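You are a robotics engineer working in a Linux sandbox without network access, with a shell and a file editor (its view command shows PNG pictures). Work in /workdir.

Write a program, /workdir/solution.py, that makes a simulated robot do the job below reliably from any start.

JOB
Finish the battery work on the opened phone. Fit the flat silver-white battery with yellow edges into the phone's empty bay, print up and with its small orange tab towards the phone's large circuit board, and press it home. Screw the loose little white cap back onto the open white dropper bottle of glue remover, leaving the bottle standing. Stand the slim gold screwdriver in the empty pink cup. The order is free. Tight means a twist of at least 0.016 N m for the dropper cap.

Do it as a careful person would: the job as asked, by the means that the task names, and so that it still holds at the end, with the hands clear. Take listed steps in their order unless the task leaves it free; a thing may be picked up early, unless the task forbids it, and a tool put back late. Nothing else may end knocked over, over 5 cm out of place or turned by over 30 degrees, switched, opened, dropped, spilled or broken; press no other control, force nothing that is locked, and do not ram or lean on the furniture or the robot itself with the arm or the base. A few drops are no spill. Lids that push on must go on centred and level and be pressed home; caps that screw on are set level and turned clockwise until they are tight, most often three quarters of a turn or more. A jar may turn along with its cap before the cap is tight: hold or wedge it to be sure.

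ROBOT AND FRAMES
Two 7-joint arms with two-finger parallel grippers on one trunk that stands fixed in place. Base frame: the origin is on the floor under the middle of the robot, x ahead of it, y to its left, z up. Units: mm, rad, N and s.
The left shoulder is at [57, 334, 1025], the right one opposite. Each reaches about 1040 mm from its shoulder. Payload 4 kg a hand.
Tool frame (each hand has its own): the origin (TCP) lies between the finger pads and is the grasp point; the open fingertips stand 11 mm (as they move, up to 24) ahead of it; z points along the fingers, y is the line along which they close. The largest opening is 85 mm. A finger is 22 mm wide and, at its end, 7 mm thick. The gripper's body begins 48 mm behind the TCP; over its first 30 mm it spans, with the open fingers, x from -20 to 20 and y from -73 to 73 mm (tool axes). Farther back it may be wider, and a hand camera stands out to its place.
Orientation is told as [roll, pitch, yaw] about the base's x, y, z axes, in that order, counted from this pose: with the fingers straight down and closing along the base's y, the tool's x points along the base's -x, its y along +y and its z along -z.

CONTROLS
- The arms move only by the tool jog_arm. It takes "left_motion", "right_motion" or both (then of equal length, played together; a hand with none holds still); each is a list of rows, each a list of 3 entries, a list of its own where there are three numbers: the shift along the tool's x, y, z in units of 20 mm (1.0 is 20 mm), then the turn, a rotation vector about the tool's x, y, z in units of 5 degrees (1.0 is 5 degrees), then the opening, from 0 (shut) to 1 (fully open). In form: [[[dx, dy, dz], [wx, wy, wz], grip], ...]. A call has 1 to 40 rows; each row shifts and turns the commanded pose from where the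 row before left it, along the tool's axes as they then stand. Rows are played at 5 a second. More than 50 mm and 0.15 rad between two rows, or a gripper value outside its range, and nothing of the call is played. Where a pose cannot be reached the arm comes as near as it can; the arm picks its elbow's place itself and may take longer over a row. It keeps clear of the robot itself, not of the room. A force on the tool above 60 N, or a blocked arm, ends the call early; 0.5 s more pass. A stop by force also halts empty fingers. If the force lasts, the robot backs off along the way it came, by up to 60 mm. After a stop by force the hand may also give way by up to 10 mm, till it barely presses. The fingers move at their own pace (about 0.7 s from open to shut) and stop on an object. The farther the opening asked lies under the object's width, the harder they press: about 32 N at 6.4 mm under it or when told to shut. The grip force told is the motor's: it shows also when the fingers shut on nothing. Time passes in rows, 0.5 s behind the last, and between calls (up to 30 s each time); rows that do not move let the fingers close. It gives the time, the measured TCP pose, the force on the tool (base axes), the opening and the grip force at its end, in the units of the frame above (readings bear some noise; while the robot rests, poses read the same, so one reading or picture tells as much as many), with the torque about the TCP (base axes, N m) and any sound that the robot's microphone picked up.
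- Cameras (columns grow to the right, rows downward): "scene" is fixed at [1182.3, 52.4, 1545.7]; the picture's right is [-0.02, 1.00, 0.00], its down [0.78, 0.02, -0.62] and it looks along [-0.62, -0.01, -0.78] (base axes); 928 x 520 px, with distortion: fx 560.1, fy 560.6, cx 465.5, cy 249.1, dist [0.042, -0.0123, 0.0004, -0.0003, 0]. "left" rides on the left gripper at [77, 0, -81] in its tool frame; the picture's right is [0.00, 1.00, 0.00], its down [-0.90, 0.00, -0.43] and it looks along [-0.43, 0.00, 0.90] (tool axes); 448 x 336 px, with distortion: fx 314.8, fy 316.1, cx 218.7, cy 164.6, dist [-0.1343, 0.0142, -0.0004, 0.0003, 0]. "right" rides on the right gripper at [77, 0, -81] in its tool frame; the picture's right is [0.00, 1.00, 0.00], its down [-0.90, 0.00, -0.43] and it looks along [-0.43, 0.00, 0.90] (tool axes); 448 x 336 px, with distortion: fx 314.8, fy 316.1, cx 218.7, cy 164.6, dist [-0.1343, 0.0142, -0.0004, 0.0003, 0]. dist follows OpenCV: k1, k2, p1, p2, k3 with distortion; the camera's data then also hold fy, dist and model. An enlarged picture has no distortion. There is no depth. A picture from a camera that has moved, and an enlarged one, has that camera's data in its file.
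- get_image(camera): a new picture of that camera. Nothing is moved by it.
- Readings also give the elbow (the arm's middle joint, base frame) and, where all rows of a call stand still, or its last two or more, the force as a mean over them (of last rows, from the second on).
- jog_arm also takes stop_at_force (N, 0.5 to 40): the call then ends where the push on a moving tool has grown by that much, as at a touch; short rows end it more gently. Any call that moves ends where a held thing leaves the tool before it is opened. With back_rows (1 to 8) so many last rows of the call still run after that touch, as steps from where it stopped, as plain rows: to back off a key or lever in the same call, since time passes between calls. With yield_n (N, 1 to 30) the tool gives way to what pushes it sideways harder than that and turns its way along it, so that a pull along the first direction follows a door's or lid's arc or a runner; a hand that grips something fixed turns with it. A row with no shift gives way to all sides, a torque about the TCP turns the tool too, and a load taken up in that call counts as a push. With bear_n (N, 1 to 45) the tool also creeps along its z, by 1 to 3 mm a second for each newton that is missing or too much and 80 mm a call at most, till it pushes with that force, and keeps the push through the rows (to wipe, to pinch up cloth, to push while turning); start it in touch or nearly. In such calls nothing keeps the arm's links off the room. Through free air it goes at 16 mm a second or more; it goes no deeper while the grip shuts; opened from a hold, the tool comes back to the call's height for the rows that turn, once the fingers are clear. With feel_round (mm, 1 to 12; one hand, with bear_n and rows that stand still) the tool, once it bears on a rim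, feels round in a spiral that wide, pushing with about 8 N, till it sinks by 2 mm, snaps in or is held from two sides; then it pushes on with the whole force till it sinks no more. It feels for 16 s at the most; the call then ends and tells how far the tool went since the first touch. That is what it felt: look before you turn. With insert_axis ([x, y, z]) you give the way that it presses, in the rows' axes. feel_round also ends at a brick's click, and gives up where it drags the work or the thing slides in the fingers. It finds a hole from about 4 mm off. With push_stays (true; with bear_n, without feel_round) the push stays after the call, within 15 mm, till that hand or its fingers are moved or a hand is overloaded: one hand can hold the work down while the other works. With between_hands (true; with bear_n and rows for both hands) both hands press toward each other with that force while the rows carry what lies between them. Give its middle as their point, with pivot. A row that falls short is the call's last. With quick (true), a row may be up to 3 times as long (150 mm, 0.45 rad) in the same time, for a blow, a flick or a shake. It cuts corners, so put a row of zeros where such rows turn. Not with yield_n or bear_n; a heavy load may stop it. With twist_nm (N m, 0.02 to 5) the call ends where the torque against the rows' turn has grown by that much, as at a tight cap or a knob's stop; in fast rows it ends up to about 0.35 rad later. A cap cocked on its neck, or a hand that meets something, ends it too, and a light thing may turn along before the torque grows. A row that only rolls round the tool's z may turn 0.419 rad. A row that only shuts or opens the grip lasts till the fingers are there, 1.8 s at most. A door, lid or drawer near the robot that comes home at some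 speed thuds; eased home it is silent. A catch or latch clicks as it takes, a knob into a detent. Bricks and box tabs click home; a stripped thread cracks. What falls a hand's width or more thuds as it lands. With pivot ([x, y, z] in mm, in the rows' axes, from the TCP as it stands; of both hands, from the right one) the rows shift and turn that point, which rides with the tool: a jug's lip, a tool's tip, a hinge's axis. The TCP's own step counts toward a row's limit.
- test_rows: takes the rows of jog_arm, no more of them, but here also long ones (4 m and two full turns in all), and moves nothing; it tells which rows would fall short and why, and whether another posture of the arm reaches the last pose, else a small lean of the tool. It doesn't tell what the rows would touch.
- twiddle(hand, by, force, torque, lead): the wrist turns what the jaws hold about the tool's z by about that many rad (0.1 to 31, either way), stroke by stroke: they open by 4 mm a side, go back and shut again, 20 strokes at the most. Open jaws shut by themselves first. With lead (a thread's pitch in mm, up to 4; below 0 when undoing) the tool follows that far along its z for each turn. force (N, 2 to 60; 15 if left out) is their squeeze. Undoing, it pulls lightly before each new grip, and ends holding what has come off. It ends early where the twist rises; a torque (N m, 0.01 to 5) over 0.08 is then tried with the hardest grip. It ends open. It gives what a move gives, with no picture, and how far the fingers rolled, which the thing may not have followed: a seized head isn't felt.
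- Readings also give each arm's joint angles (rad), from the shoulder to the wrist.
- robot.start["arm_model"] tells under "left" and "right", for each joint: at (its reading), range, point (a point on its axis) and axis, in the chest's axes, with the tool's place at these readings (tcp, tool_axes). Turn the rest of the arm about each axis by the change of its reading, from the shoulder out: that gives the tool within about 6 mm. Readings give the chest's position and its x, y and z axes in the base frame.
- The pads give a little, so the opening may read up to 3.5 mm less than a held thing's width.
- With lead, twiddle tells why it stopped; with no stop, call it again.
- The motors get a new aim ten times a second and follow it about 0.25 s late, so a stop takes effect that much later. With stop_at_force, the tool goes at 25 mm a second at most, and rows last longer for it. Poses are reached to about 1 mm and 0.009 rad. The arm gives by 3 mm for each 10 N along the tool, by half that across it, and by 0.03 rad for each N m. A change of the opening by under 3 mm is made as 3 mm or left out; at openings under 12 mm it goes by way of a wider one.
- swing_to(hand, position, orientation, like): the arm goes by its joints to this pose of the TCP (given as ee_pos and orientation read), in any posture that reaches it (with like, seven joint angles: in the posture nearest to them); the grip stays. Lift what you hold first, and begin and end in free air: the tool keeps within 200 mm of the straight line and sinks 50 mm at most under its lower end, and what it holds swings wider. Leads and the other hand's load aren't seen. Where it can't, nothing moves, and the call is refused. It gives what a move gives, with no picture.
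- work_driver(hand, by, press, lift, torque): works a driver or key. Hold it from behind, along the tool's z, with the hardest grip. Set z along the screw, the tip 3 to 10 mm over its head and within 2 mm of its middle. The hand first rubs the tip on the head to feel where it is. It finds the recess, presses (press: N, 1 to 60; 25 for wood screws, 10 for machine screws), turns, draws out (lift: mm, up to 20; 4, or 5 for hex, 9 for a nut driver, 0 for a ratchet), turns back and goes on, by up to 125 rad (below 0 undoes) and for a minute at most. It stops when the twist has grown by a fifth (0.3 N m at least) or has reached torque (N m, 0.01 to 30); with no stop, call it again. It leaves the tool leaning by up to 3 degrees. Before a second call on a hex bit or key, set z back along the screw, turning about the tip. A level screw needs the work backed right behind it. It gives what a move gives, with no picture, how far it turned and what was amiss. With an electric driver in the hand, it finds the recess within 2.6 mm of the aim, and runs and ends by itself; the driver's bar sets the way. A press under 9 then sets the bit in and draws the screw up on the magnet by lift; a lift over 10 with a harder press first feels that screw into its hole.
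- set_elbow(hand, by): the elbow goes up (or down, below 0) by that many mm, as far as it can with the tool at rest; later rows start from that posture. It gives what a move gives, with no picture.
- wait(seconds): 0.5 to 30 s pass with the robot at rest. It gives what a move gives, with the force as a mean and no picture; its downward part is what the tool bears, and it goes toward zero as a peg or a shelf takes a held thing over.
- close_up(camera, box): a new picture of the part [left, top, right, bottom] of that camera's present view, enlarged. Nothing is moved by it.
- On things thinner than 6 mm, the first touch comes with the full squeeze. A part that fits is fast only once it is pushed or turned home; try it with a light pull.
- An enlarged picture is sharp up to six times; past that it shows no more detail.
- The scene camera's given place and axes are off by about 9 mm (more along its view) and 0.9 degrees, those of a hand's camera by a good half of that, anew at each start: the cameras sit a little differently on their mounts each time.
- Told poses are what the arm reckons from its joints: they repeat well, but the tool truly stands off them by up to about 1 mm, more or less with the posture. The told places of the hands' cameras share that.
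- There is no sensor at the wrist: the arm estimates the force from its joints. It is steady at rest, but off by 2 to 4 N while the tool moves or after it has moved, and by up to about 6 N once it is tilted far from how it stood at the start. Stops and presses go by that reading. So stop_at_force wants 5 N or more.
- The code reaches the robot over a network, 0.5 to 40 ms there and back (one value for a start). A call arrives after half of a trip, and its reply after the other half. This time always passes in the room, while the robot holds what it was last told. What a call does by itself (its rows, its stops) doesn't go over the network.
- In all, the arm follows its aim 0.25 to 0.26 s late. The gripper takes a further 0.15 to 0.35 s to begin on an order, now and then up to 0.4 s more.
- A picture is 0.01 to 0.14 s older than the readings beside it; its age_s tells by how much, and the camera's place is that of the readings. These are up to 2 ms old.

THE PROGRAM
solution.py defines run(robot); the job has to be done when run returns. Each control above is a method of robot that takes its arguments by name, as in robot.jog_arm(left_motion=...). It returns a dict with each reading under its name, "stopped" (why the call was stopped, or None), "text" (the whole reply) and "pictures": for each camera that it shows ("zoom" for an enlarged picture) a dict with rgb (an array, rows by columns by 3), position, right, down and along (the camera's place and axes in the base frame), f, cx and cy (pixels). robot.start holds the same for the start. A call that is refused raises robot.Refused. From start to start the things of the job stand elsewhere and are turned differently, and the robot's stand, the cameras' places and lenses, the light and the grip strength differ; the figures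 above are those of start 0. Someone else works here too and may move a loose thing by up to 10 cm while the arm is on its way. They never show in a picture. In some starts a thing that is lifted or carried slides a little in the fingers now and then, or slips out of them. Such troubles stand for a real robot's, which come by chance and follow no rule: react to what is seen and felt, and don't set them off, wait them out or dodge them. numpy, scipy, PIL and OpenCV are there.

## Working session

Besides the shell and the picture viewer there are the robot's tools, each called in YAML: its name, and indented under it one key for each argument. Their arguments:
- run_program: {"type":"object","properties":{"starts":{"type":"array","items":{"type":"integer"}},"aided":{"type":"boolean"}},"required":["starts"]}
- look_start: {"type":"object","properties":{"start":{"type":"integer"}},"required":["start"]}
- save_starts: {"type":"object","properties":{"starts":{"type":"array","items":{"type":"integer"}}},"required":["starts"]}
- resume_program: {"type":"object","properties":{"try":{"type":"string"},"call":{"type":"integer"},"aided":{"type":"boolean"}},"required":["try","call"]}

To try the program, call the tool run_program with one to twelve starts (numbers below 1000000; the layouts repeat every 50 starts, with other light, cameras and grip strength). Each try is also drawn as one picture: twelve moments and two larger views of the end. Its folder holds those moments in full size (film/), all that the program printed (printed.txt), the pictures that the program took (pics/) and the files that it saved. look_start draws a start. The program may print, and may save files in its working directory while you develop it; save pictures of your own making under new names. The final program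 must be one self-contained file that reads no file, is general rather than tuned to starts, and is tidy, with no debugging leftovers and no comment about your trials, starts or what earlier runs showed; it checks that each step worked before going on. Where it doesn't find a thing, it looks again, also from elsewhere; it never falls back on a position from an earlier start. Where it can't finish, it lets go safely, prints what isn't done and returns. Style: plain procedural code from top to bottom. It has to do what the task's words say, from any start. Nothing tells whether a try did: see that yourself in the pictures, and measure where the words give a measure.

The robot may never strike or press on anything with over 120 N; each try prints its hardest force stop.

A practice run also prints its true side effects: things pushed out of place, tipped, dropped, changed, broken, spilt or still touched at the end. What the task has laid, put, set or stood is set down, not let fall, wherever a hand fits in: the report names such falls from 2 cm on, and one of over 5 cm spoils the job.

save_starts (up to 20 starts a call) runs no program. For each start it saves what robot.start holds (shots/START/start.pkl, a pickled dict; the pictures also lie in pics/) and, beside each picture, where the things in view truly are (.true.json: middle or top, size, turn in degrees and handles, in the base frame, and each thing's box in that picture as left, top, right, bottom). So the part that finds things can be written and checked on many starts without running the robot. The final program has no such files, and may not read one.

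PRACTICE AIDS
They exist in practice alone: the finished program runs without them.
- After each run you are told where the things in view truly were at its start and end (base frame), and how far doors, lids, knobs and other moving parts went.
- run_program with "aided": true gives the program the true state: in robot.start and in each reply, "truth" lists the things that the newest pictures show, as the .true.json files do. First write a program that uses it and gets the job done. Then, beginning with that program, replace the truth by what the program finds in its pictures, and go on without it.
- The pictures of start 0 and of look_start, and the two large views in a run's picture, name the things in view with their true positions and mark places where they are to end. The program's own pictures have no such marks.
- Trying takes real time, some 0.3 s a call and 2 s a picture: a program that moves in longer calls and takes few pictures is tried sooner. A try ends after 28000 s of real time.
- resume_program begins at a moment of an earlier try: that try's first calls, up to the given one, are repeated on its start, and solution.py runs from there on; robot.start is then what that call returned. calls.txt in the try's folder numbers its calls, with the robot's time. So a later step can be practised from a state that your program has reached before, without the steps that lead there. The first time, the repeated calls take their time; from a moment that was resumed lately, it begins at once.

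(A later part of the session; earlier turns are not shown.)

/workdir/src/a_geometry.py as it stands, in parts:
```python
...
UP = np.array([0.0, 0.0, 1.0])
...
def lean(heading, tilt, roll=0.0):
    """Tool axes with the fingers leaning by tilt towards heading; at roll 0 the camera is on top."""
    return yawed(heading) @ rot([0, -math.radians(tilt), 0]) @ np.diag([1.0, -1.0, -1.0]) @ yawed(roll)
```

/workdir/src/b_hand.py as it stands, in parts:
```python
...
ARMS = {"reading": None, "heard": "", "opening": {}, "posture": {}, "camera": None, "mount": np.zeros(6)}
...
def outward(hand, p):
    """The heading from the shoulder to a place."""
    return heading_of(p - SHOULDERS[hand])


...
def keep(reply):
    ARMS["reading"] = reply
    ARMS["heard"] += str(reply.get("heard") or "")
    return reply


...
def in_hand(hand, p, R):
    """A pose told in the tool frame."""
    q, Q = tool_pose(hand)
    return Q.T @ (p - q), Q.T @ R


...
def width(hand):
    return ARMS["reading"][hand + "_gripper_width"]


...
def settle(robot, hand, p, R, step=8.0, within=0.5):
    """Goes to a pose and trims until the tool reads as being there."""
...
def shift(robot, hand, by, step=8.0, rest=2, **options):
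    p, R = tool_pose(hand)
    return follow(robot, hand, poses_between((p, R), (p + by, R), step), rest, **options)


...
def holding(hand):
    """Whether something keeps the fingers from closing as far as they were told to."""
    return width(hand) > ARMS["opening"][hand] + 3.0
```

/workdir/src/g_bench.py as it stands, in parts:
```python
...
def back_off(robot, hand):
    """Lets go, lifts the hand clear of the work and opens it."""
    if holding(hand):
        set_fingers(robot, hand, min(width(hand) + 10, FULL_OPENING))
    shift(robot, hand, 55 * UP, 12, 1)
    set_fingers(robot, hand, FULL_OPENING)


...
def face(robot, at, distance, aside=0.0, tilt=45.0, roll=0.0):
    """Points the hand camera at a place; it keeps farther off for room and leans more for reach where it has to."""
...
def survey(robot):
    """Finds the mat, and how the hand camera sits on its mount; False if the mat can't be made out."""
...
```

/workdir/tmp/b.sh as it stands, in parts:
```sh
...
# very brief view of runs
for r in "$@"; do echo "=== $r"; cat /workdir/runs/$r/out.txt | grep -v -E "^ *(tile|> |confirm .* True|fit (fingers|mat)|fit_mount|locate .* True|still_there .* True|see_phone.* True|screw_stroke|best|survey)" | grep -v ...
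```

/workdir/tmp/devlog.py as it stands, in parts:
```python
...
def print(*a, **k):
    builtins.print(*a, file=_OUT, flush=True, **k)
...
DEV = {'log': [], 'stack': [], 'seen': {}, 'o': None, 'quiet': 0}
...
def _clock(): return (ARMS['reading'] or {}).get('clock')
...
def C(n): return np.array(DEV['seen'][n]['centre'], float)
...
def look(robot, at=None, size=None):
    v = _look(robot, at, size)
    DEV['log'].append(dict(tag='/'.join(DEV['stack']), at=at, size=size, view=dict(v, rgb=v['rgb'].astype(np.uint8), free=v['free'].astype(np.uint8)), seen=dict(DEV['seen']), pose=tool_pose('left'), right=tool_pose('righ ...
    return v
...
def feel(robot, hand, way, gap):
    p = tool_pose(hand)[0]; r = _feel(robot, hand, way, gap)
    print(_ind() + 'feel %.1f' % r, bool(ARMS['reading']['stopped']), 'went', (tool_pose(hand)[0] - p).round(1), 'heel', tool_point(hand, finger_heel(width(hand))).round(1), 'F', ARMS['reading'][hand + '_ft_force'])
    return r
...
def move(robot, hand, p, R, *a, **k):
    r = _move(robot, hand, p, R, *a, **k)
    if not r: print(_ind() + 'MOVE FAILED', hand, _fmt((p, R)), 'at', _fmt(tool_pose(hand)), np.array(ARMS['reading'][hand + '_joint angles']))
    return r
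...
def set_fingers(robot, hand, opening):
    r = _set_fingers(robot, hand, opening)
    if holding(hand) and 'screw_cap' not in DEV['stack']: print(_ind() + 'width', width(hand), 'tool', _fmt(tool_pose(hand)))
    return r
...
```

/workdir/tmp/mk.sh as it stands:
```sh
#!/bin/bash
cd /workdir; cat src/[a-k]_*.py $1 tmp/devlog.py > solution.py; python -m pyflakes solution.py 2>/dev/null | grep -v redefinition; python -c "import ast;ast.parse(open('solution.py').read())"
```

run_program:
  starts: [5,7,8,9,14,18]
  aided: true

```text
start 5: the program ran to its end; ended at 368 s after 224 calls; force stops 0; side effects: none; picture: runs/026_start5/film.png
truly, at the start (base frame, mm): opened phone middle [851.0, 13.0, 772.0], turned -99.0 degrees; glue remover bottle middle [894.0, 240.0, 779.0], turned -173.0 degrees; precision screwdriver middle [775.0, -103.0, 767.0], turned 0.0 degrees; cup top [825.0, -110.0, 767.0], turned -90.0 degrees; dropper cap middle [790.0, 250.0, 770.0], turned -90.0 degrees; near clamp screw middle [786.0, 343.0, 772.0], turned to -0.0 degrees (shut -3240.0, open 3240.0); phone battery middle [817.0, 135.0, 765.0], turned -90.0 degrees; tape scrap middle [819.0, 227.0, 760.0], turned -90.0 degrees; warm preset key middle [770.0, -274.0, 868.0], slid to -0.0 (shut 0.0, open 2.0); temperature up key middle [783.0, -245.0, 868.0], slid to -0.0 (shut 0.0, open 2.0); temperature down key middle [793.0, -223.0, 868.0], slid to -0.0 (shut 0.0, open 2.0); charging port board middle [782.0, 24.0, 768.0], turned -99.0 degrees; air flow dial middle [783.0, -232.0, 834.0], turned to 120.0 degrees (shut 0.0, open 240.0); near holder jaw middle [834.0, 349.0, 776.0], slid to 0.0 (shut -18.0, open 18.0); station power switch middle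 [768.0, -273.0, 829.0], turned to 12.0 degrees (shut -12.0, open 12.0); hot air handpiece middle [780.0, -339.0, 854.0], turned -108.0 degrees
truly, at the end (base frame, mm): opened phone middle [851.0, 13.0, 772.0], turned -99.0 degrees; glue remover bottle middle [894.0, 240.0, 779.0], turned -173.0 degrees; precision screwdriver middle [799.0, -145.0, 767.0], turned 178.0 degrees; cup top [825.0, -110.0, 767.0], turned -90.0 degrees; charging port board middle [782.0, 24.0, 768.0], turned -99.0 degrees; phone battery middle [817.0, 135.0, 765.0], turned -90.0 degrees; repair mat middle [851.0, 26.0, 761.0], turned -88.0 degrees; pen cup middle [825.0, -110.0, 793.0], turned -90.0 degrees; hot air handpiece middle [780.0, -339.0, 854.0], turned -108.0 degrees; volume key middle [858.0, -50.0, 764.0], turned -90.0 degrees; main board middle [906.0, 4.0, 776.0], turned -99.0 degrees; phone back cover middle [912.0, 56.0, 767.0], turned -87.0 degrees; glue tube middle [1003.0, 45.0, 867.0], turned -90.0 degrees; sim tray middle [915.0, 79.0, 765.0], turned -104.0 degrees; station power switch middle [768.0, -273.0, 829.0], turned to 12.0 degrees (shut -12.0, open 12.0); air flow dial middle [783.0, -232.0, 834.0], turned to 120.0 degrees (shut 0.0, open 240.0)
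truly, parts that move: near clamp screw turns from -3240 (shut) to 3240 (open) degrees: -0 at the start, -0 to -0 on the way, -0 at the end; warm preset key slides from 0 (shut) to 2 (open) mm: -0 at the start, -0 to -0 on the way, -0 at the end; temperature up key slides from 0 (shut) to 2 (open) mm: -0 at the start, -0 to -0 on the way, -0 at the end; temperature down key slides from 0 (shut) to 2 (open) mm: -0 at the start, -0 to -0 on the way, -0 at the end; air flow dial turns from 0 (shut) to 240 (open) degrees: 120 at the start, 120 to 120 on the way, 120 at the end; near holder jaw slides from -18 (shut) to 18 (open) mm: 0 at the start, 0 to 0 on the way, 0 at the end; station power switch turns from -12 (shut) to 12 (open) degrees: 12 at the start, 12 to 12 on the way, 12 at the end; far holder jaw slides from -18 (shut) to 18 (open) mm: 0 at the start, 0 to 0 on the way, 0 at the end

start 7: the program ran to its end; ended at 220 s after 139 calls; force stops 0; side effects: cup tipped; cup was pushed out of place; picture: runs/026_start7/film.png
truly, at the start (base frame, mm): opened phone middle [901.0, -37.0, 772.0], turned -99.0 degrees; glue remover bottle middle [912.0, 230.0, 779.0], turned 74.0 degrees; precision screwdriver middle [825.0, -153.0, 767.0], turned 0.0 degrees; cup top [875.0, -160.0, 767.0], turned -90.0 degrees; near clamp screw middle [836.0, 293.0, 772.0], turned to -0.0 degrees (shut -3240.0, open 3240.0); dropper cap middle [840.0, 200.0, 770.0], turned -90.0 degrees; near holder jaw middle [884.0, 299.0, 776.0], slid to 0.0 (shut -18.0, open 18.0); phone battery middle [867.0, 85.0, 765.0], turned -90.0 degrees
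truly, at the end (base frame, mm): opened phone middle [901.0, -37.0, 772.0], turned -99.0 degrees; glue remover bottle middle [912.0, 230.0, 779.0], turned 74.0 degrees; precision screwdriver middle [930.0, -234.0, 767.0], turned -150.0 degrees; cup top [899.0, -171.0, 784.0], turned -158.0 degrees; near clamp screw middle [836.0, 293.0, 772.0], turned to -0.0 degrees (shut -3240.0, open 3240.0); dropper cap middle [840.0, 200.0, 770.0], turned -90.0 degrees; near holder jaw middle [884.0, 299.0, 776.0], slid to 0.0 (shut -18.0, open 18.0); tape scrap middle [869.0, 177.0, 760.0], turned -90.0 degrees; board holder middle [918.0, 315.0, 770.0], turned -83.0 degrees; phone battery middle [867.0, 85.0, 765.0], turned -90.0 degrees; far holder jaw middle [953.0, 308.0, 776.0], slid to 0.0 (shut -18.0, open 18.0); foam scrap middle [947.0, 148.0, 761.0], turned -90.0 degrees; wire offcut middle [981.0, 208.0, 761.0], turned -90.0 degrees; ribbon cable middle [825.0, 440.0, 761.0], turned 0.0 degrees; far clamp screw middle [1002.0, 315.0, 772.0], turned to 0.0 degrees (shut -3240.0, open 3240.0); board cover middle [870.0, 440.0, 761.0], turned -90.0 degrees
truly, parts that move: near clamp screw turns from -3240 (shut) to 3240 (open) degrees: -0 at the start, -0 to -0 on the way, -0 at the end; near holder jaw slides from -18 (shut) to 18 (open) mm: 0 at the start, 0 to 0 on the way, 0 at the end; air flow dial turns from 0 (shut) to 240 (open) degrees: 120 at the start, 120 to 120 on the way, 120 at the end; far holder jaw slides from -18 (shut) to 18 (open) mm: 0 at the start, 0 to 0 on the way, 0 at the end; temperature down key slides from 0 (shut) to 2 (open) mm: -0 at the start, -0 to -0 on the way, -0 at the end; temperature up key slides from 0 (shut) to 2 (open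) mm: -0 at the start, -0 to -0 on the way, -0 at the end; pump dish slides from 0 (shut) to 7 (open) mm: -0 at the start, -0 to -0 on the way, -0 at the end; far clamp screw turns from -3240 (shut) to 3240 (open) degrees: 0 at the start, 0 to 0 on the way, 0 at the end

start 8: the program ran to its end; ended at 155 s after 102 calls; force stops 0; side effects: cup tipped; cup was pushed out of place; picture: runs/026_start8/film.png
truly, at the start (base frame, mm): opened phone middle [851.0, 13.0, 772.0], turned -99.0 degrees; glue remover bottle middle [852.0, 223.0, 779.0], turned -36.0 degrees; precision screwdriver middle [775.0, -103.0, 767.0], turned 0.0 degrees; cup top [858.0, -104.0, 767.0], turned 32.0 degrees; near clamp screw middle [786.0, 343.0, 772.0], turned to -0.0 degrees (shut -3240.0, open 3240.0); dropper cap middle [790.0, 250.0, 770.0], turned -90.0 degrees; tape scrap middle [819.0, 227.0, 760.0], turned -90.0 degrees; near holder jaw middle [834.0, 349.0, 776.0], slid to 0.0 (shut -18.0, open 18.0); ribbon cable middle [775.0, 490.0, 761.0], turned 0.0 degrees; phone battery middle [817.0, 135.0, 765.0], turned -90.0 degrees; board holder middle [868.0, 365.0, 770.0], turned -83.0 degrees; board cover middle [820.0, 490.0, 761.0], turned -90.0 degrees; warm preset key middle [770.0, -274.0, 868.0], slid to -0.0 (shut 0.0, open 2.0); temperature up key middle [783.0, -245.0, 868.0], slid to -0.0 (shut 0.0, open 2.0); charging port board middle [782.0, 24.0, 768.0], turned -99.0 degrees; far holder jaw middle [903.0, 358.0, 776.0], slid to 0.0 (shut -18.0, open 18.0)
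truly, at the end (base frame, mm): opened phone middle [851.0, 13.0, 772.0], turned -99.0 degrees; glue remover bottle middle [852.0, 223.0, 779.0], turned -36.0 degrees; precision screwdriver middle [891.0, -191.0, 765.0], turned -77.0 degrees; cup top [878.0, -120.0, 784.0], turned 39.0 degrees; dropper cap middle [790.0, 250.0, 770.0], turned -90.0 degrees; near clamp screw middle [786.0, 343.0, 772.0], turned to -0.0 degrees (shut -3240.0, open 3240.0); tape scrap middle [819.0, 227.0, 760.0], turned -90.0 degrees; near holder jaw middle [834.0, 349.0, 776.0], slid to 0.0 (shut -18.0, open 18.0); phone battery middle [817.0, 135.0, 765.0], turned -90.0 degrees; hot air handpiece middle [780.0, -339.0, 854.0], turned -108.0 degrees; board holder middle [868.0, 365.0, 770.0], turned -83.0 degrees; warm preset key middle [770.0, -274.0, 868.0], slid to -0.0 (shut 0.0, open 2.0); foam scrap middle [897.0, 198.0, 761.0], turned -90.0 degrees; ribbon cable middle [775.0, 490.0, 761.0], turned 0.0 degrees; far holder jaw middle [903.0, 358.0, 776.0], slid to 0.0 (shut -18.0, open 18.0); temperature up key middle [783.0, -245.0, 868.0], slid to -0.0 (shut 0.0, open 2.0)
truly, parts that move: near clamp screw turns from -3240 (shut) to 3240 (open) degrees: -0 at the start, -0 to -0 on the way, -0 at the end; near holder jaw slides from -18 (shut) to 18 (open) mm: 0 at the start, 0 to 0 on the way, 0 at the end; warm preset key slides from 0 (shut) to 2 (open) mm: -0 at the start, -0 to -0 on the way, -0 at the end; temperature up key slides from 0 (shut) to 2 (open) mm: -0 at the start, -0 to -0 on the way, -0 at the end; far holder jaw slides from -18 (shut) to 18 (open) mm: 0 at the start, 0 to 0 on the way, 0 at the end; station power switch turns from -12 (shut) to 12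 (open) degrees: 12 at the start, 12 to 12 on the way, 12 at the end; temperature down key slides from 0 (shut) to 2 (open) mm: -0 at the start, -0 to -0 on the way, -0 at the end; air flow dial turns from 0 (shut) to 240 (open) degrees: 120 at the start, 120 to 120 on the way, 120 at the end

start 9: the program ran to its end; ended at 117 s after 77 calls; force stops 0; side effects: none; picture: runs/026_start9/film.png
truly, at the start (base frame, mm): opened phone middle [851.0, -37.0, 772.0], turned -99.0 degrees; glue remover bottle middle [838.0, 231.0, 779.0], turned 102.0 degrees; precision screwdriver middle [775.0, -153.0, 767.0], turned 0.0 degrees; cup top [825.0, -160.0, 767.0], turned -90.0 degrees; warm preset key middle [770.0, -324.0, 868.0], slid to -0.0 (shut 0.0, open 2.0); temperature up key middle [783.0, -295.0, 868.0], slid to -0.0 (shut 0.0, open 2.0); temperature down key middle [793.0, -273.0, 868.0], slid to -0.0 (shut 0.0, open 2.0); near clamp screw middle [786.0, 293.0, 772.0], turned to -0.0 degrees (shut -3240.0, open 3240.0); dropper cap middle [790.0, 200.0, 770.0], turned -90.0 degrees; hot air handpiece middle [780.0, -389.0, 854.0], turned -108.0 degrees; station power switch middle [768.0, -323.0, 829.0], turned to 12.0 degrees (shut -12.0, open 12.0); air flow dial middle [783.0, -282.0, 834.0], turned to 120.0 degrees (shut 0.0, open 240.0); tape scrap middle [819.0, 177.0, 760.0], turned -90.0 degrees; near holder jaw middle [834.0, 299.0, 776.0], slid to 0.0 (shut -18.0, open 18.0); ribbon cable middle [775.0, 440.0, 761.0], turned 0.0 degrees; phone battery middle [817.0, 85.0, 765.0], turned -90.0 degrees
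truly, at the end (base frame, mm): opened phone middle [851.0, -37.0, 772.0], turned -99.0 degrees; glue remover bottle middle [838.0, 231.0, 779.0], turned 102.0 degrees; precision screwdriver middle [799.0, -167.0, 767.0], turned -156.0 degrees; cup top [827.0, -160.0, 767.0], turned -91.0 degrees; charging port board middle [782.0, -26.0, 768.0], turned -99.0 degrees; phone battery middle [817.0, 85.0, 765.0], turned -90.0 degrees; repair mat middle [851.0, -24.0, 761.0], turned -88.0 degrees; warm preset key middle [770.0, -324.0, 868.0], slid to -0.0 (shut 0.0, open 2.0); hot air handpiece middle [780.0, -389.0, 854.0], turned -108.0 degrees; pen cup middle [827.0, -160.0, 793.0], turned -91.0 degrees; volume key middle [858.0, -100.0, 764.0], turned -90.0 degrees; main board middle [906.0, -46.0, 776.0], turned -99.0 degrees; temperature up key middle [783.0, -295.0, 868.0], slid to -0.0 (shut 0.0, open 2.0); station power switch middle [768.0, -323.0, 829.0], turned to 12.0 degrees (shut -12.0, open 12.0); phone back cover middle [912.0, 6.0, 767.0], turned -87.0 degrees; temperature down key middle [793.0, -273.0, 868.0], slid to -0.0 (shut 0.0, open 2.0)
truly, parts that move: warm preset key slides from 0 (shut) to 2 (open) mm: -0 at the start, -0 to -0 on the way, -0 at the end; temperature up key slides from 0 (shut) to 2 (open) mm: -0 at the start, -0 to -0 on the way, -0 at the end; temperature down key slides from 0 (shut) to 2 (open) mm: -0 at the start, -0 to -0 on the way, -0 at the end; near clamp screw turns from -3240 (shut) to 3240 (open) degrees: -0 at the start, -0 to -0 on the way, -0 at the end; station power switch turns from -12 (shut) to 12 (open) degrees: 12 at the start, 12 to 12 on the way, 12 at the end; air flow dial turns from 0 (shut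) to 240 (open) degrees: 120 at the start, 120 to 120 on the way, 120 at the end; near holder jaw slides from -18 (shut) to 18 (open) mm: 0 at the start, 0 to 0 on the way, 0 at the end; far holder jaw slides from -18 (shut) to 18 (open) mm: 0 at the start, 0 to 0 on the way, 0 at the end

start 14: the program ran to its end; ended at 258 s after 144 calls; force stops 0; side effects: gold driver on the floor; picture: runs/026_start14/film.png
truly, at the start (base frame, mm): opened phone middle [851.0, -37.0, 772.0], turned -99.0 degrees; glue remover bottle middle [885.0, 179.0, 779.0], turned 130.0 degrees; precision screwdriver middle [775.0, -153.0, 767.0], turned 0.0 degrees; cup top [862.0, -160.0, 767.0], turned 4.0 degrees; temperature up key middle [783.0, -295.0, 868.0], slid to -0.0 (shut 0.0, open 2.0); warm preset key middle [770.0, -324.0, 868.0], slid to -0.0 (shut 0.0, open 2.0); air flow dial middle [783.0, -282.0, 834.0], turned to 120.0 degrees (shut 0.0, open 240.0); station power switch middle [768.0, -323.0, 829.0], turned to 12.0 degrees (shut -12.0, open 12.0); hot air handpiece middle [780.0, -389.0, 854.0], turned -108.0 degrees; charging port board middle [782.0, -26.0, 768.0], turned -99.0 degrees; near clamp screw middle [786.0, 293.0, 772.0], turned to -0.0 degrees (shut -3240.0, open 3240.0); dropper cap middle [790.0, 200.0, 770.0], turned -90.0 degrees; glue wad middle [831.0, -194.0, 763.0], turned -91.0 degrees; pen cup middle [862.0, -160.0, 793.0], turned 4.0 degrees; hot air station middle [838.0, -351.0, 843.0], turned -114.0 degrees; rubber scrap middle [856.0, -196.0, 761.0], turned -90.0 degrees
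truly, at the end (base frame, mm): opened phone middle [851.0, -37.0, 772.0], turned -99.0 degrees; glue remover bottle middle [885.0, 179.0, 779.0], turned 130.0 degrees; precision screwdriver middle [246.0, 227.0, 5.0], turned -14.0 degrees; cup top [862.0, -160.0, 767.0], turned 4.0 degrees; near clamp screw middle [786.0, 293.0, 772.0], turned to -0.0 degrees (shut -3240.0, open 3240.0); dropper cap middle [790.0, 200.0, 770.0], turned -90.0 degrees; near holder jaw middle [834.0, 299.0, 776.0], slid to 0.0 (shut -18.0, open 18.0); tape scrap middle [819.0, 177.0, 760.0], turned -90.0 degrees; board holder middle [868.0, 315.0, 770.0], turned -83.0 degrees; phone battery middle [817.0, 85.0, 765.0], turned -90.0 degrees; far holder jaw middle [903.0, 308.0, 776.0], slid to 0.0 (shut -18.0, open 18.0); foam scrap middle [897.0, 148.0, 761.0], turned -90.0 degrees; wire offcut middle [931.0, 208.0, 761.0], turned -90.0 degrees; ribbon cable middle [775.0, 440.0, 761.0], turned 0.0 degrees; far clamp screw middle [952.0, 315.0, 772.0], turned to 0.0 degrees (shut -3240.0, open 3240.0); board cover middle [820.0, 440.0, 761.0], turned -90.0 degrees
truly, parts that move: temperature up key slides from 0 (shut) to 2 (open) mm: -0 at the start, -0 to -0 on the way, -0 at the end; warm preset key slides from 0 (shut) to 2 (open) mm: -0 at the start, -0 to -0 on the way, -0 at the end; air flow dial turns from 0 (shut) to 240 (open) degrees: 120 at the start, 120 to 120 on the way, 120 at the end; station power switch turns from -12 (shut) to 12 (open) degrees: 12 at the start, 12 to 12 on the way, 12 at the end; near clamp screw turns from -3240 (shut) to 3240 (open) degrees: -0 at the start, -0 to -0 on the way, -0 at the end; near holder jaw slides from -18 (shut) to 18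 (open) mm: 0 at the start, 0 to 0 on the way, 0 at the end; far holder jaw slides from -18 (shut) to 18 (open) mm: 0 at the start, 0 to 0 on the way, 0 at the end; temperature down key slides from 0 (shut) to 2 (open) mm: -0 at the start, -0 to -0 on the way, -0 at the end

start 18: the program ran to its end; ended at 370 s after 228 calls; force stops 0; side effects: none; picture: runs/026_start18/film.png
truly, at the start (base frame, mm): opened phone middle [901.0, 13.0, 772.0], turned -99.0 degrees; glue remover bottle middle [897.0, 242.0, 779.0], turned 21.0 degrees; precision screwdriver middle [825.0, -103.0, 767.0], turned 0.0 degrees; cup top [875.0, -110.0, 767.0], turned -90.0 degrees; dropper cap middle [840.0, 250.0, 770.0], turned -90.0 degrees
truly, at the end (base frame, mm): opened phone middle [901.0, 13.0, 772.0], turned -99.0 degrees; glue remover bottle middle [897.0, 242.0, 779.0], turned 21.0 degrees; precision screwdriver middle [885.0, -110.0, 813.0], turned 72.0 degrees; cup top [875.0, -110.0, 767.0], turned -90.0 degrees; pen cup middle [875.0, -110.0, 793.0], turned -90.0 degrees; temperature down key middle [843.0, -223.0, 868.0], slid to -0.0 (shut 0.0, open 2.0); temperature up key middle [833.0, -245.0, 868.0], slid to -0.0 (shut 0.0, open 2.0); air flow dial middle [833.0, -232.0, 834.0], turned to 120.0 degrees (shut 0.0, open 240.0); charging port board middle [832.0, 24.0, 768.0], turned -99.0 degrees; volume key middle [908.0, -50.0, 764.0], turned -90.0 degrees; glue wad middle [881.0, -144.0, 763.0], turned -91.0 degrees; warm preset key middle [820.0, -274.0, 868.0], slid to -0.0 (shut 0.0, open 2.0); repair mat middle [901.0, 26.0, 761.0], turned -88.0 degrees; station power switch middle [818.0, -273.0, 829.0], turned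 to 12.0 degrees (shut -12.0, open 12.0); main board middle [956.0, 4.0, 776.0], turned -99.0 degrees; phone screw middle [960.0, -100.0, 765.0], turned -90.0 degrees
truly, parts that move: warm preset key slides from 0 (shut) to 2 (open) mm: -0 at the start, -0 to -0 on the way, -0 at the end; temperature up key slides from 0 (shut) to 2 (open) mm: -0 at the start, -0 to -0 on the way, -0 at the end; station power switch turns from -12 (shut) to 12 (open) degrees: 12 at the start, 12 to 12 on the way, 12 at the end; temperature down key slides from 0 (shut) to 2 (open) mm: -0 at the start, -0 to -0 on the way, -0 at the end; air flow dial turns from 0 (shut) to 240 (open) degrees: 120 at the start, 120 to 120 on the way, 120 at the end; near clamp screw turns from -3240 (shut) to 3240 (open) degrees: -0 at the start, -0 to -0 on the way, -0 at the end; near holder jaw slides from -18 (shut) to 18 (open) mm: 0 at the start, 0 to 0 on the way, 0 at the end; far holder jaw slides from -18 (shut) to 18 (open) mm: 0 at the start, 0 to 0 on the way, 0 at the end
```

```bash
cd /workdir && for k in 5 7 8 9 14 18; do echo "== $k"; grep -E "DROP|will drop|TRUTH (driver|cup)|STOPPED|FAILED|RESULT|roomiest|pick_driver ->|locate driver -> F|in_cup|feel|Error" runs/026_start$k/out.txt | grep -v "t None" | sed -E 's/ +/ /g; s/\.0([], ])/\1/g; s/TRUTH/T/' | cut -c1-100; done
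```

```text
== 5
 T cup [825, -110, 793] -90 0 t 10.7
 feel -1.1 True went [ 3. -1.6 -9.4] heel [ 775.3 -166.4 765.4] F [0.6, 0.9, -1.4]
will drop after 146.8943071761491
 T driver [787, -107, 767] -2 90 t 91.3
 STOPPED: stopped in row 4 (right hand): the held thing left the tool; the commanded pose is now the
 driver_in_cup -> False t 109.1
 feel -1.5 True went [ 3.1 -1. -8.9] heel [ 785.4 -169.4 766. ] F [1.6, 0.8, -1]
will drop after 124.31229640958159
 T driver [789, -107, 841] -2 91 t 138.0
 T driver [799, -145, 767] 178 92 t 139.3
DROPPED at [811.5, -160.4, 912.6]
 driver_in_cup -> False t 164.8
RESULT False
== 7
 T cup [875, -160, 793] -90 0 t 19.2
 MOVE FAILED left ([833.18 -88.84 853.73] E[180. -60. -56.]) at ([829.2 -94.1 856.1] E[-179.9 -58.6 
 feel -0.3 True went [ 3.6 -0.3 -10.1] heel [ 825.2 -215. 764.2] F [-0.7, -0.8, 1]
will drop after 85.55295322634993
 T driver [850, -160, 767] 175 90 t 108.8
 STOPPED: stopped in row 4 (right hand): the held thing left the tool; the commanded pose is now the
 driver_in_cup -> False t 123.7
 feel -0.9 True went [ 3.9 -1.3 -9.3] heel [ 844.9 -222.3 765.1] F [0, -0.8, 1]
will drop after 177.44123919072896
 T driver [849, -160, 840] 174 91 t 153.3
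 T driver [930, -234, 767] -150 92 t 154.8
 T cup [909, -195, 785] -159 89 t 154.8
DROPPED at [899.3, -199.7, 946.1]
 driver_in_cup -> False t 179.3
RESULT False
== 8
 T cup [858, -104, 793] 32 0 t 20.3
 feel 1.6 True went [ 2.3 0.2 -12.4] heel [ 775.3 -163.2 761.4] F [1, 0.9, 0.7]
will drop after 209.77444412313898
 T driver [775, -102, 840] 0 90 t 88.8
 T driver [891, -191, 765] -77 89 t 90.1
 T cup [895, -141, 785] 39 89 t 90.1
DROPPED at [870.9, -132.4, 949.1]
 driver_in_cup -> False t 115.0
RESULT False
== 9
 T cup [825, -160, 793] -90 0 t 10.9
 feel -0.4 True went [ 3.8 -0.9 -9.9] heel [ 776. -215.1 764.1] F [2.9, -1.9, 0]
will drop after 98.94793334143829
 T driver [775, -153, 841] 0 90 t 86.3
 T driver [799, -167, 767] -156 90 t 87.6
DROPPED at [804.9, -206.4, 880.5]
 MOVE FAILED right ([ 849.28 -154.43 942.73] E[-180. 69.4 -167.4]) at ([ 804.9 -206.4 880.5] E[156.3
 driver_in_cup -> False t 104.8
 roomiest right -> None t 116.5
RESULT False
== 14
 MOVE FAILED left ([819.98 -89.97 858.47] E[180. -60. -56.4]) at ([817.4 -94.8 860. ] E[179.5 -59.1 
 feel 2 True went [ 1.2 0.1 -12.9] heel [ 775.6 -213.9 761.1] F [-0.8, 0.8, 2]
will drop after 83.82318597478908
 T driver [775, -154, 840] 0 90 t 104.6
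 T driver [260, 223, 7] -82 85 t 105.9
 T driver [246, 227, 5] -14 89 t 105.9
DROPPED at [796.2, -206.3, 897.5]
 driver_in_cup -> False t 130.8
 MOVE FAILED left ([898.65 -4.79 856.06] E[180. -60. -49.6]) at ([895.6 -16.9 854.7] E[179.6 -57.5 -
 MOVE FAILED left ([897.52 5.98 849.25] E[180. -60. -48.7]) at ([894.9 -3. 849.5] E[179.6 -57.7 -41.
RESULT False
== 18
 T cup [875, -110, 793] -90 0 t 18.4
 feel -2.2 True went [ 3.2 0. -8.2] heel [ 825.4 -165. 765. ] F [0.7, 0.4, 0.7]
will drop after 52.854579646079436
 T driver [828, -105, 767] -1 90 t 84.4
DROPPED at [817.4, -153.8, 860.1]
 driver_in_cup -> False t 101.8
 feel -1.9 True went [ 3.9 0.1 -8.3] heel [ 829.4 -166.2 764.7] F [1.5, -1.2, 1.1]
will drop after 85.02303661367026
 T driver [828, -105, 840] -1 90 t 133.5
 T driver [833, -116, 767] 177 90 t 134.8
DROPPED at [840, -158.7, 900.6]
 driver_in_cup -> False t 158.8
 feel -2.1 True went [ 3.6 -1.2 -8.1] heel [ 830.2 -169.2 766.2] F [0.8, 0.5, 1.3]
will drop after 109.06952804941297
 T driver [833, -115, 841] 175 93 t 291.8
 T driver [813, -137, 767] 28 92 t 293.1
DROPPED at [861.5, -158.2, 885.3]
 MOVE FAILED right ([ 893.57 -106.41 934.79] E[-180. 68.9 -165. ]) at ([ 861.5 -158.2 885.3] E[152. 
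 driver_in_cup -> False t 310.9
 feel -2.8 True went [ 3.5 -0.5 -7.5] heel [ 842.2 -195.7 768.5] F [0.4, -0.4, 0.9]
will drop after None
 T driver [812, -138, 840] 26 92 t 338.8
 T driver [895, -104, 988] 72 25 t 340.2
 T driver [896, -106, 888] 72 25 t 346.5
 T driver [897, -113, 887] 71 18 t 348.4
 T driver [884, -111, 818] 73 18 t 350.0
 T driver [885, -110, 813] 72 31 t 352.5
 driver_in_cup -> True t 370.0
RESULT True
```

```bash
cd /workdir && cat > tmp/t_hold.py <<'EOF'


# ---- test harness: how firmly does a deep grip hold, compared with a pinch at the finger ends?
def run(robot):
    keep(robot.start); survey(robot)
    for n in range(3):
        face(robot, C('bottle'), 250); look(robot)
        b = C('bottle')
        if DEV['seen']['bottle']['tilt'] > 10 or b[2] < 700: break
        R = lean(outward('left', b), 50); p = b + [0, 0, 5] + 4 * R[:, 2]
        ARMS['opening']['left'] = 45.0
        move(robot, 'left', p + 60 * UP, R); settle(robot, 'left', p, R); set_fingers(robot, 'left', 10)
        base = in_hand('left', C('bottle'), np.eye(3))[0]
        print('GRIP', base, width('left'))
        for by in [[0, 0, 30]] + [[0, -60, 0], [0, 60, 0]] * 5:
            ok = shift(robot, 'left', np.array(by, float), 15)
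            look(robot)
            print('  HELD', ok, by, in_hand('left', C('bottle'), np.eye(3))[0] - base, DEV['seen']['bottle']['tilt'], width('left'), ARMS['reading']['left_finger_force'], _clock())
            if not ok or not holding('left'): break
        else:
            feel(robot, 'left', -UP, 30)
        back_off(robot, 'left')
EOF
tmp/mk.sh tmp/t_hold.py
```

```text
(no output)
```

run_program:
  starts: [1,5,7,9]
  aided: true

```text
start 1: the program ran to its end; ended at 67 s after 51 calls; force stops 0; side effects: remover dropper tipped; remover dropper was pushed out of place; picture: runs/027_start1/film.png
truly, at the start (base frame, mm): opened phone middle [851.0, -37.0, 772.0], turned -99.0 degrees; glue remover bottle middle [864.0, 225.0, 779.0], turned 62.0 degrees; precision screwdriver middle [775.0, -153.0, 767.0], turned 0.0 degrees; cup top [825.0, -160.0, 767.0], turned -90.0 degrees; temperature down key middle [793.0, -273.0, 868.0], slid to -0.0 (shut 0.0, open 2.0); temperature up key middle [783.0, -295.0, 868.0], slid to -0.0 (shut 0.0, open 2.0); air flow dial middle [783.0, -282.0, 834.0], turned to 120.0 degrees (shut 0.0, open 240.0); hot air handpiece middle [780.0, -389.0, 854.0], turned -108.0 degrees; pen cup middle [825.0, -160.0, 793.0], turned -90.0 degrees; charging port board middle [782.0, -26.0, 768.0], turned -99.0 degrees; glue wad middle [831.0, -194.0, 763.0], turned -91.0 degrees; near clamp screw middle [786.0, 293.0, 772.0], turned to -0.0 degrees (shut -3240.0, open 3240.0); hot air station middle [838.0, -351.0, 843.0], turned -114.0 degrees; volume key middle [858.0, -100.0, 764.0], turned -90.0 degrees; dropper cap middle [790.0, 200.0, 770.0], turned -90.0 degrees; earthing lead middle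 [744.0, -350.0, 701.0]
truly, at the end (base frame, mm): opened phone middle [851.0, -37.0, 772.0], turned -99.0 degrees; glue remover bottle middle [841.0, 176.0, 772.0], turned 145.0 degrees; precision screwdriver middle [775.0, -153.0, 767.0], turned 0.0 degrees; cup top [825.0, -160.0, 767.0], turned -90.0 degrees; dropper cap middle [790.0, 200.0, 770.0], turned -90.0 degrees; tape scrap middle [819.0, 177.0, 760.0], turned -90.0 degrees; near clamp screw middle [786.0, 293.0, 772.0], turned to -0.0 degrees (shut -3240.0, open 3240.0); near holder jaw middle [834.0, 299.0, 776.0], slid to 0.0 (shut -18.0, open 18.0); phone battery middle [817.0, 85.0, 765.0], turned -90.0 degrees; foam scrap middle [897.0, 148.0, 761.0], turned -90.0 degrees; board holder middle [868.0, 315.0, 770.0], turned -83.0 degrees; wire offcut middle [931.0, 208.0, 761.0], turned -90.0 degrees; far holder jaw middle [903.0, 308.0, 776.0], slid to 0.0 (shut -18.0, open 18.0); dropper cap middle [995.0, 163.0, 811.0], turned -90.0 degrees; far clamp screw middle [952.0, 315.0, 772.0], turned to 0.0 degrees (shut -3240.0, open 3240.0); charging port board middle [782.0, -26.0, 768.0], turned -99.0 degrees
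truly, parts that move: temperature down key slides from 0 (shut) to 2 (open) mm: -0 at the start, -0 to -0 on the way, -0 at the end; temperature up key slides from 0 (shut) to 2 (open) mm: -0 at the start, -0 to -0 on the way, -0 at the end; air flow dial turns from 0 (shut) to 240 (open) degrees: 120 at the start, 120 to 120 on the way, 120 at the end; near clamp screw turns from -3240 (shut) to 3240 (open) degrees: -0 at the start, -0 to -0 on the way, -0 at the end; near holder jaw slides from -18 (shut) to 18 (open) mm: 0 at the start, 0 to 0 on the way, 0 at the end; far holder jaw slides from -18 (shut) to 18 (open) mm: 0 at the start, 0 to 0 on the way, 0 at the end; far clamp screw turns from -3240 (shut) to 3240 (open) degrees: 0 at the start, 0 to 0 on the way, 0 at the end

start 5: the program ran to its end; ended at 173 s after 129 calls; force stops 0; side effects: none; picture: runs/027_start5/film.png
truly, at the start (base frame, mm): opened phone middle [851.0, 13.0, 772.0], turned -99.0 degrees; glue remover bottle middle [894.0, 240.0, 779.0], turned -173.0 degrees; precision screwdriver middle [775.0, -103.0, 767.0], turned 0.0 degrees; cup top [825.0, -110.0, 767.0], turned -90.0 degrees; dropper cap middle [790.0, 250.0, 770.0], turned -90.0 degrees; near clamp screw middle [786.0, 343.0, 772.0], turned to -0.0 degrees (shut -3240.0, open 3240.0); phone battery middle [817.0, 135.0, 765.0], turned -90.0 degrees; tape scrap middle [819.0, 227.0, 760.0], turned -90.0 degrees; warm preset key middle [770.0, -274.0, 868.0], slid to -0.0 (shut 0.0, open 2.0); temperature up key middle [783.0, -245.0, 868.0], slid to -0.0 (shut 0.0, open 2.0); temperature down key middle [793.0, -223.0, 868.0], slid to -0.0 (shut 0.0, open 2.0); charging port board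 middle [782.0, 24.0, 768.0], turned -99.0 degrees; air flow dial middle [783.0, -232.0, 834.0], turned to 120.0 degrees (shut 0.0, open 240.0); near holder jaw middle [834.0, 349.0, 776.0], slid to 0.0 (shut -18.0, open 18.0); station power switch middle [768.0, -273.0, 829.0], turned to 12.0 degrees (shut -12.0, open 12.0); hot air handpiece middle [780.0, -339.0, 854.0], turned -108.0 degrees
truly, at the end (base frame, mm): opened phone middle [851.0, 13.0, 772.0], turned -99.0 degrees; glue remover bottle middle [893.0, 242.0, 779.0], turned -178.0 degrees; precision screwdriver middle [775.0, -103.0, 767.0], turned 0.0 degrees; cup top [825.0, -110.0, 767.0], turned -90.0 degrees; wire offcut middle [931.0, 258.0, 761.0], turned -90.0 degrees; foam scrap middle [897.0, 198.0, 761.0], turned -90.0 degrees; dropper cap middle [995.0, 213.0, 811.0], turned -90.0 degrees; flux bottle middle [995.0, 213.0, 780.0], turned -90.0 degrees; double-sided tape roll middle [989.0, 156.0, 803.0], turned -114.0 degrees; far holder jaw middle [903.0, 358.0, 776.0], slid to 0.0 (shut -18.0, open 18.0); pry tool middle [998.0, 146.0, 820.0], turned -84.0 degrees; amber tape roll middle [997.0, 157.0, 801.0], turned -124.0 degrees; near holder jaw middle [834.0, 349.0, 776.0], slid to 0.0 (shut -18.0, open 18.0); board holder middle [868.0, 365.0, 770.0], turned -83.0 degrees; far clamp screw middle [952.0, 365.0, 772.0], turned to 0.0 degrees (shut -3240.0, open 3240.0); phone battery middle [817.0, 135.0, 765.0], turned -90.0 degrees
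truly, parts that move: near clamp screw turns from -3240 (shut) to 3240 (open) degrees: -0 at the start, -0 to -0 on the way, -0 at the end; warm preset key slides from 0 (shut) to 2 (open) mm: -0 at the start, -0 to -0 on the way, -0 at the end; temperature up key slides from 0 (shut) to 2 (open) mm: -0 at the start, -0 to -0 on the way, -0 at the end; temperature down key slides from 0 (shut) to 2 (open) mm: -0 at the start, -0 to -0 on the way, -0 at the end; air flow dial turns from 0 (shut) to 240 (open) degrees: 120 at the start, 120 to 120 on the way, 120 at the end; near holder jaw slides from -18 (shut) to 18 (open) mm: 0 at the start, 0 to 0 on the way, 0 at the end; station power switch turns from -12 (shut) to 12 (open) degrees: 12 at the start, 12 to 12 on the way, 12 at the end; far holder jaw slides from -18 (shut) to 18 (open) mm: 0 at the start, 0 to 0 on the way, 0 at the end

start 7: the program ran to its end; ended at 146 s after 108 calls; force stops 0; side effects: none; picture: runs/027_start7/film.png
truly, at the start (base frame, mm): opened phone middle [901.0, -37.0, 772.0], turned -99.0 degrees; glue remover bottle middle [912.0, 230.0, 779.0], turned 74.0 degrees; precision screwdriver middle [825.0, -153.0, 767.0], turned 0.0 degrees; cup top [875.0, -160.0, 767.0], turned -90.0 degrees; near clamp screw middle [836.0, 293.0, 772.0], turned to -0.0 degrees (shut -3240.0, open 3240.0); dropper cap middle [840.0, 200.0, 770.0], turned -90.0 degrees; near holder jaw middle [884.0, 299.0, 776.0], slid to 0.0 (shut -18.0, open 18.0); phone battery middle [867.0, 85.0, 765.0], turned -90.0 degrees
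truly, at the end (base frame, mm): opened phone middle [901.0, -37.0, 772.0], turned -99.0 degrees; glue remover bottle middle [901.0, 198.0, 779.0], turned 65.0 degrees; precision screwdriver middle [825.0, -153.0, 767.0], turned 0.0 degrees; cup top [875.0, -160.0, 767.0], turned -90.0 degrees; wire scrap middle [894.0, 145.0, 760.0], turned -90.0 degrees; dropper cap middle [840.0, 200.0, 770.0], turned -90.0 degrees; foam scrap middle [947.0, 148.0, 761.0], turned -90.0 degrees; wire offcut middle [981.0, 208.0, 761.0], turned -90.0 degrees; near holder jaw middle [884.0, 299.0, 776.0], slid to 0.0 (shut -18.0, open 18.0); near clamp screw middle [836.0, 293.0, 772.0], turned to -0.0 degrees (shut -3240.0, open 3240.0); far holder jaw middle [953.0, 308.0, 776.0], slid to 0.0 (shut -18.0, open 18.0); board holder middle [918.0, 315.0, 770.0], turned -83.0 degrees; phone battery middle [867.0, 85.0, 765.0], turned -90.0 degrees; dropper cap middle [1045.0, 163.0, 811.0], turned -90.0 degrees; flux bottle middle [1045.0, 163.0, 780.0], turned -90.0 degrees; far clamp screw middle [1002.0, 315.0, 772.0], turned to 0.0 degrees (shut -3240.0, open 3240.0)
truly, parts that move: near clamp screw turns from -3240 (shut) to 3240 (open) degrees: -0 at the start, -0 to -0 on the way, -0 at the end; near holder jaw slides from -18 (shut) to 18 (open) mm: 0 at the start, 0 to 0 on the way, 0 at the end; air flow dial turns from 0 (shut) to 240 (open) degrees: 120 at the start, 120 to 120 on the way, 120 at the end; far holder jaw slides from -18 (shut) to 18 (open) mm: 0 at the start, 0 to 0 on the way, 0 at the end; far clamp screw turns from -3240 (shut) to 3240 (open) degrees: 0 at the start, 0 to 0 on the way, 0 at the end

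start 9: the program ran to its end; ended at 140 s after 103 calls; force stops 0; side effects: none; picture: runs/027_start9/film.png
truly, at the start (base frame, mm): opened phone middle [851.0, -37.0, 772.0], turned -99.0 degrees; glue remover bottle middle [838.0, 231.0, 779.0], turned 102.0 degrees; precision screwdriver middle [775.0, -153.0, 767.0], turned 0.0 degrees; cup top [825.0, -160.0, 767.0], turned -90.0 degrees; warm preset key middle [770.0, -324.0, 868.0], slid to -0.0 (shut 0.0, open 2.0); temperature up key middle [783.0, -295.0, 868.0], slid to -0.0 (shut 0.0, open 2.0); temperature down key middle [793.0, -273.0, 868.0], slid to -0.0 (shut 0.0, open 2.0); near clamp screw middle [786.0, 293.0, 772.0], turned to -0.0 degrees (shut -3240.0, open 3240.0); dropper cap middle [790.0, 200.0, 770.0], turned -90.0 degrees; hot air handpiece middle [780.0, -389.0, 854.0], turned -108.0 degrees; station power switch middle [768.0, -323.0, 829.0], turned to 12.0 degrees (shut -12.0, open 12.0); air flow dial middle [783.0, -282.0, 834.0], turned to 120.0 degrees (shut 0.0, open 240.0); tape scrap middle [819.0, 177.0, 760.0], turned -90.0 degrees; near holder jaw middle [834.0, 299.0, 776.0], slid to 0.0 (shut -18.0, open 18.0); ribbon cable middle [775.0, 440.0, 761.0], turned 0.0 degrees; phone battery middle [817.0, 85.0, 765.0], turned -90.0 degrees
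truly, at the end (base frame, mm): opened phone middle [851.0, -37.0, 772.0], turned -99.0 degrees; glue remover bottle middle [776.0, 233.0, 779.0], turned 107.0 degrees; precision screwdriver middle [775.0, -153.0, 767.0], turned 0.0 degrees; cup top [825.0, -160.0, 767.0], turned -90.0 degrees; near clamp screw middle [786.0, 295.0, 772.0], turned to 0.0 degrees (shut -3240.0, open 3240.0); tape scrap middle [819.0, 177.0, 760.0], turned -90.0 degrees; near holder jaw middle [834.0, 301.0, 776.0], slid to 0.0 (shut -18.0, open 18.0); dropper cap middle [788.0, 145.0, 770.0], turned -71.0 degrees; wire scrap middle [844.0, 145.0, 760.0], turned -90.0 degrees; board holder middle [867.0, 317.0, 770.0], turned -83.0 degrees; far holder jaw middle [903.0, 309.0, 776.0], slid to -0.0 (shut -18.0, open 18.0); foam scrap middle [897.0, 148.0, 761.0], turned -90.0 degrees; phone battery middle [817.0, 85.0, 765.0], turned -90.0 degrees; wire offcut middle [931.0, 208.0, 761.0], turned -90.0 degrees; far clamp screw middle [952.0, 315.0, 772.0], turned to -0.0 degrees (shut -3240.0, open 3240.0); dropper cap middle [995.0, 163.0, 811.0], turned -90.0 degrees
truly, parts that move: warm preset key slides from 0 (shut) to 2 (open) mm: -0 at the start, -0 to -0 on the way, -0 at the end; temperature up key slides from 0 (shut) to 2 (open) mm: -0 at the start, -0 to -0 on the way, -0 at the end; temperature down key slides from 0 (shut) to 2 (open) mm: -0 at the start, -0 to -0 on the way, -0 at the end; near clamp screw turns from -3240 (shut) to 3240 (open) degrees: -0 at the start, -0 to -0 on the way, 0 at the end; station power switch turns from -12 (shut) to 12 (open) degrees: 12 at the start, 12 to 12 on the way, 12 at the end; air flow dial turns from 0 (shut) to 240 (open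) degrees: 120 at the start, 120 to 120 on the way, 120 at the end; near holder jaw slides from -18 (shut) to 18 (open) mm: 0 at the start, 0 to 0 on the way, 0 at the end; far holder jaw slides from -18 (shut) to 18 (open) mm: 0 at the start, 0 to 0 on the way, -0 at the end
```

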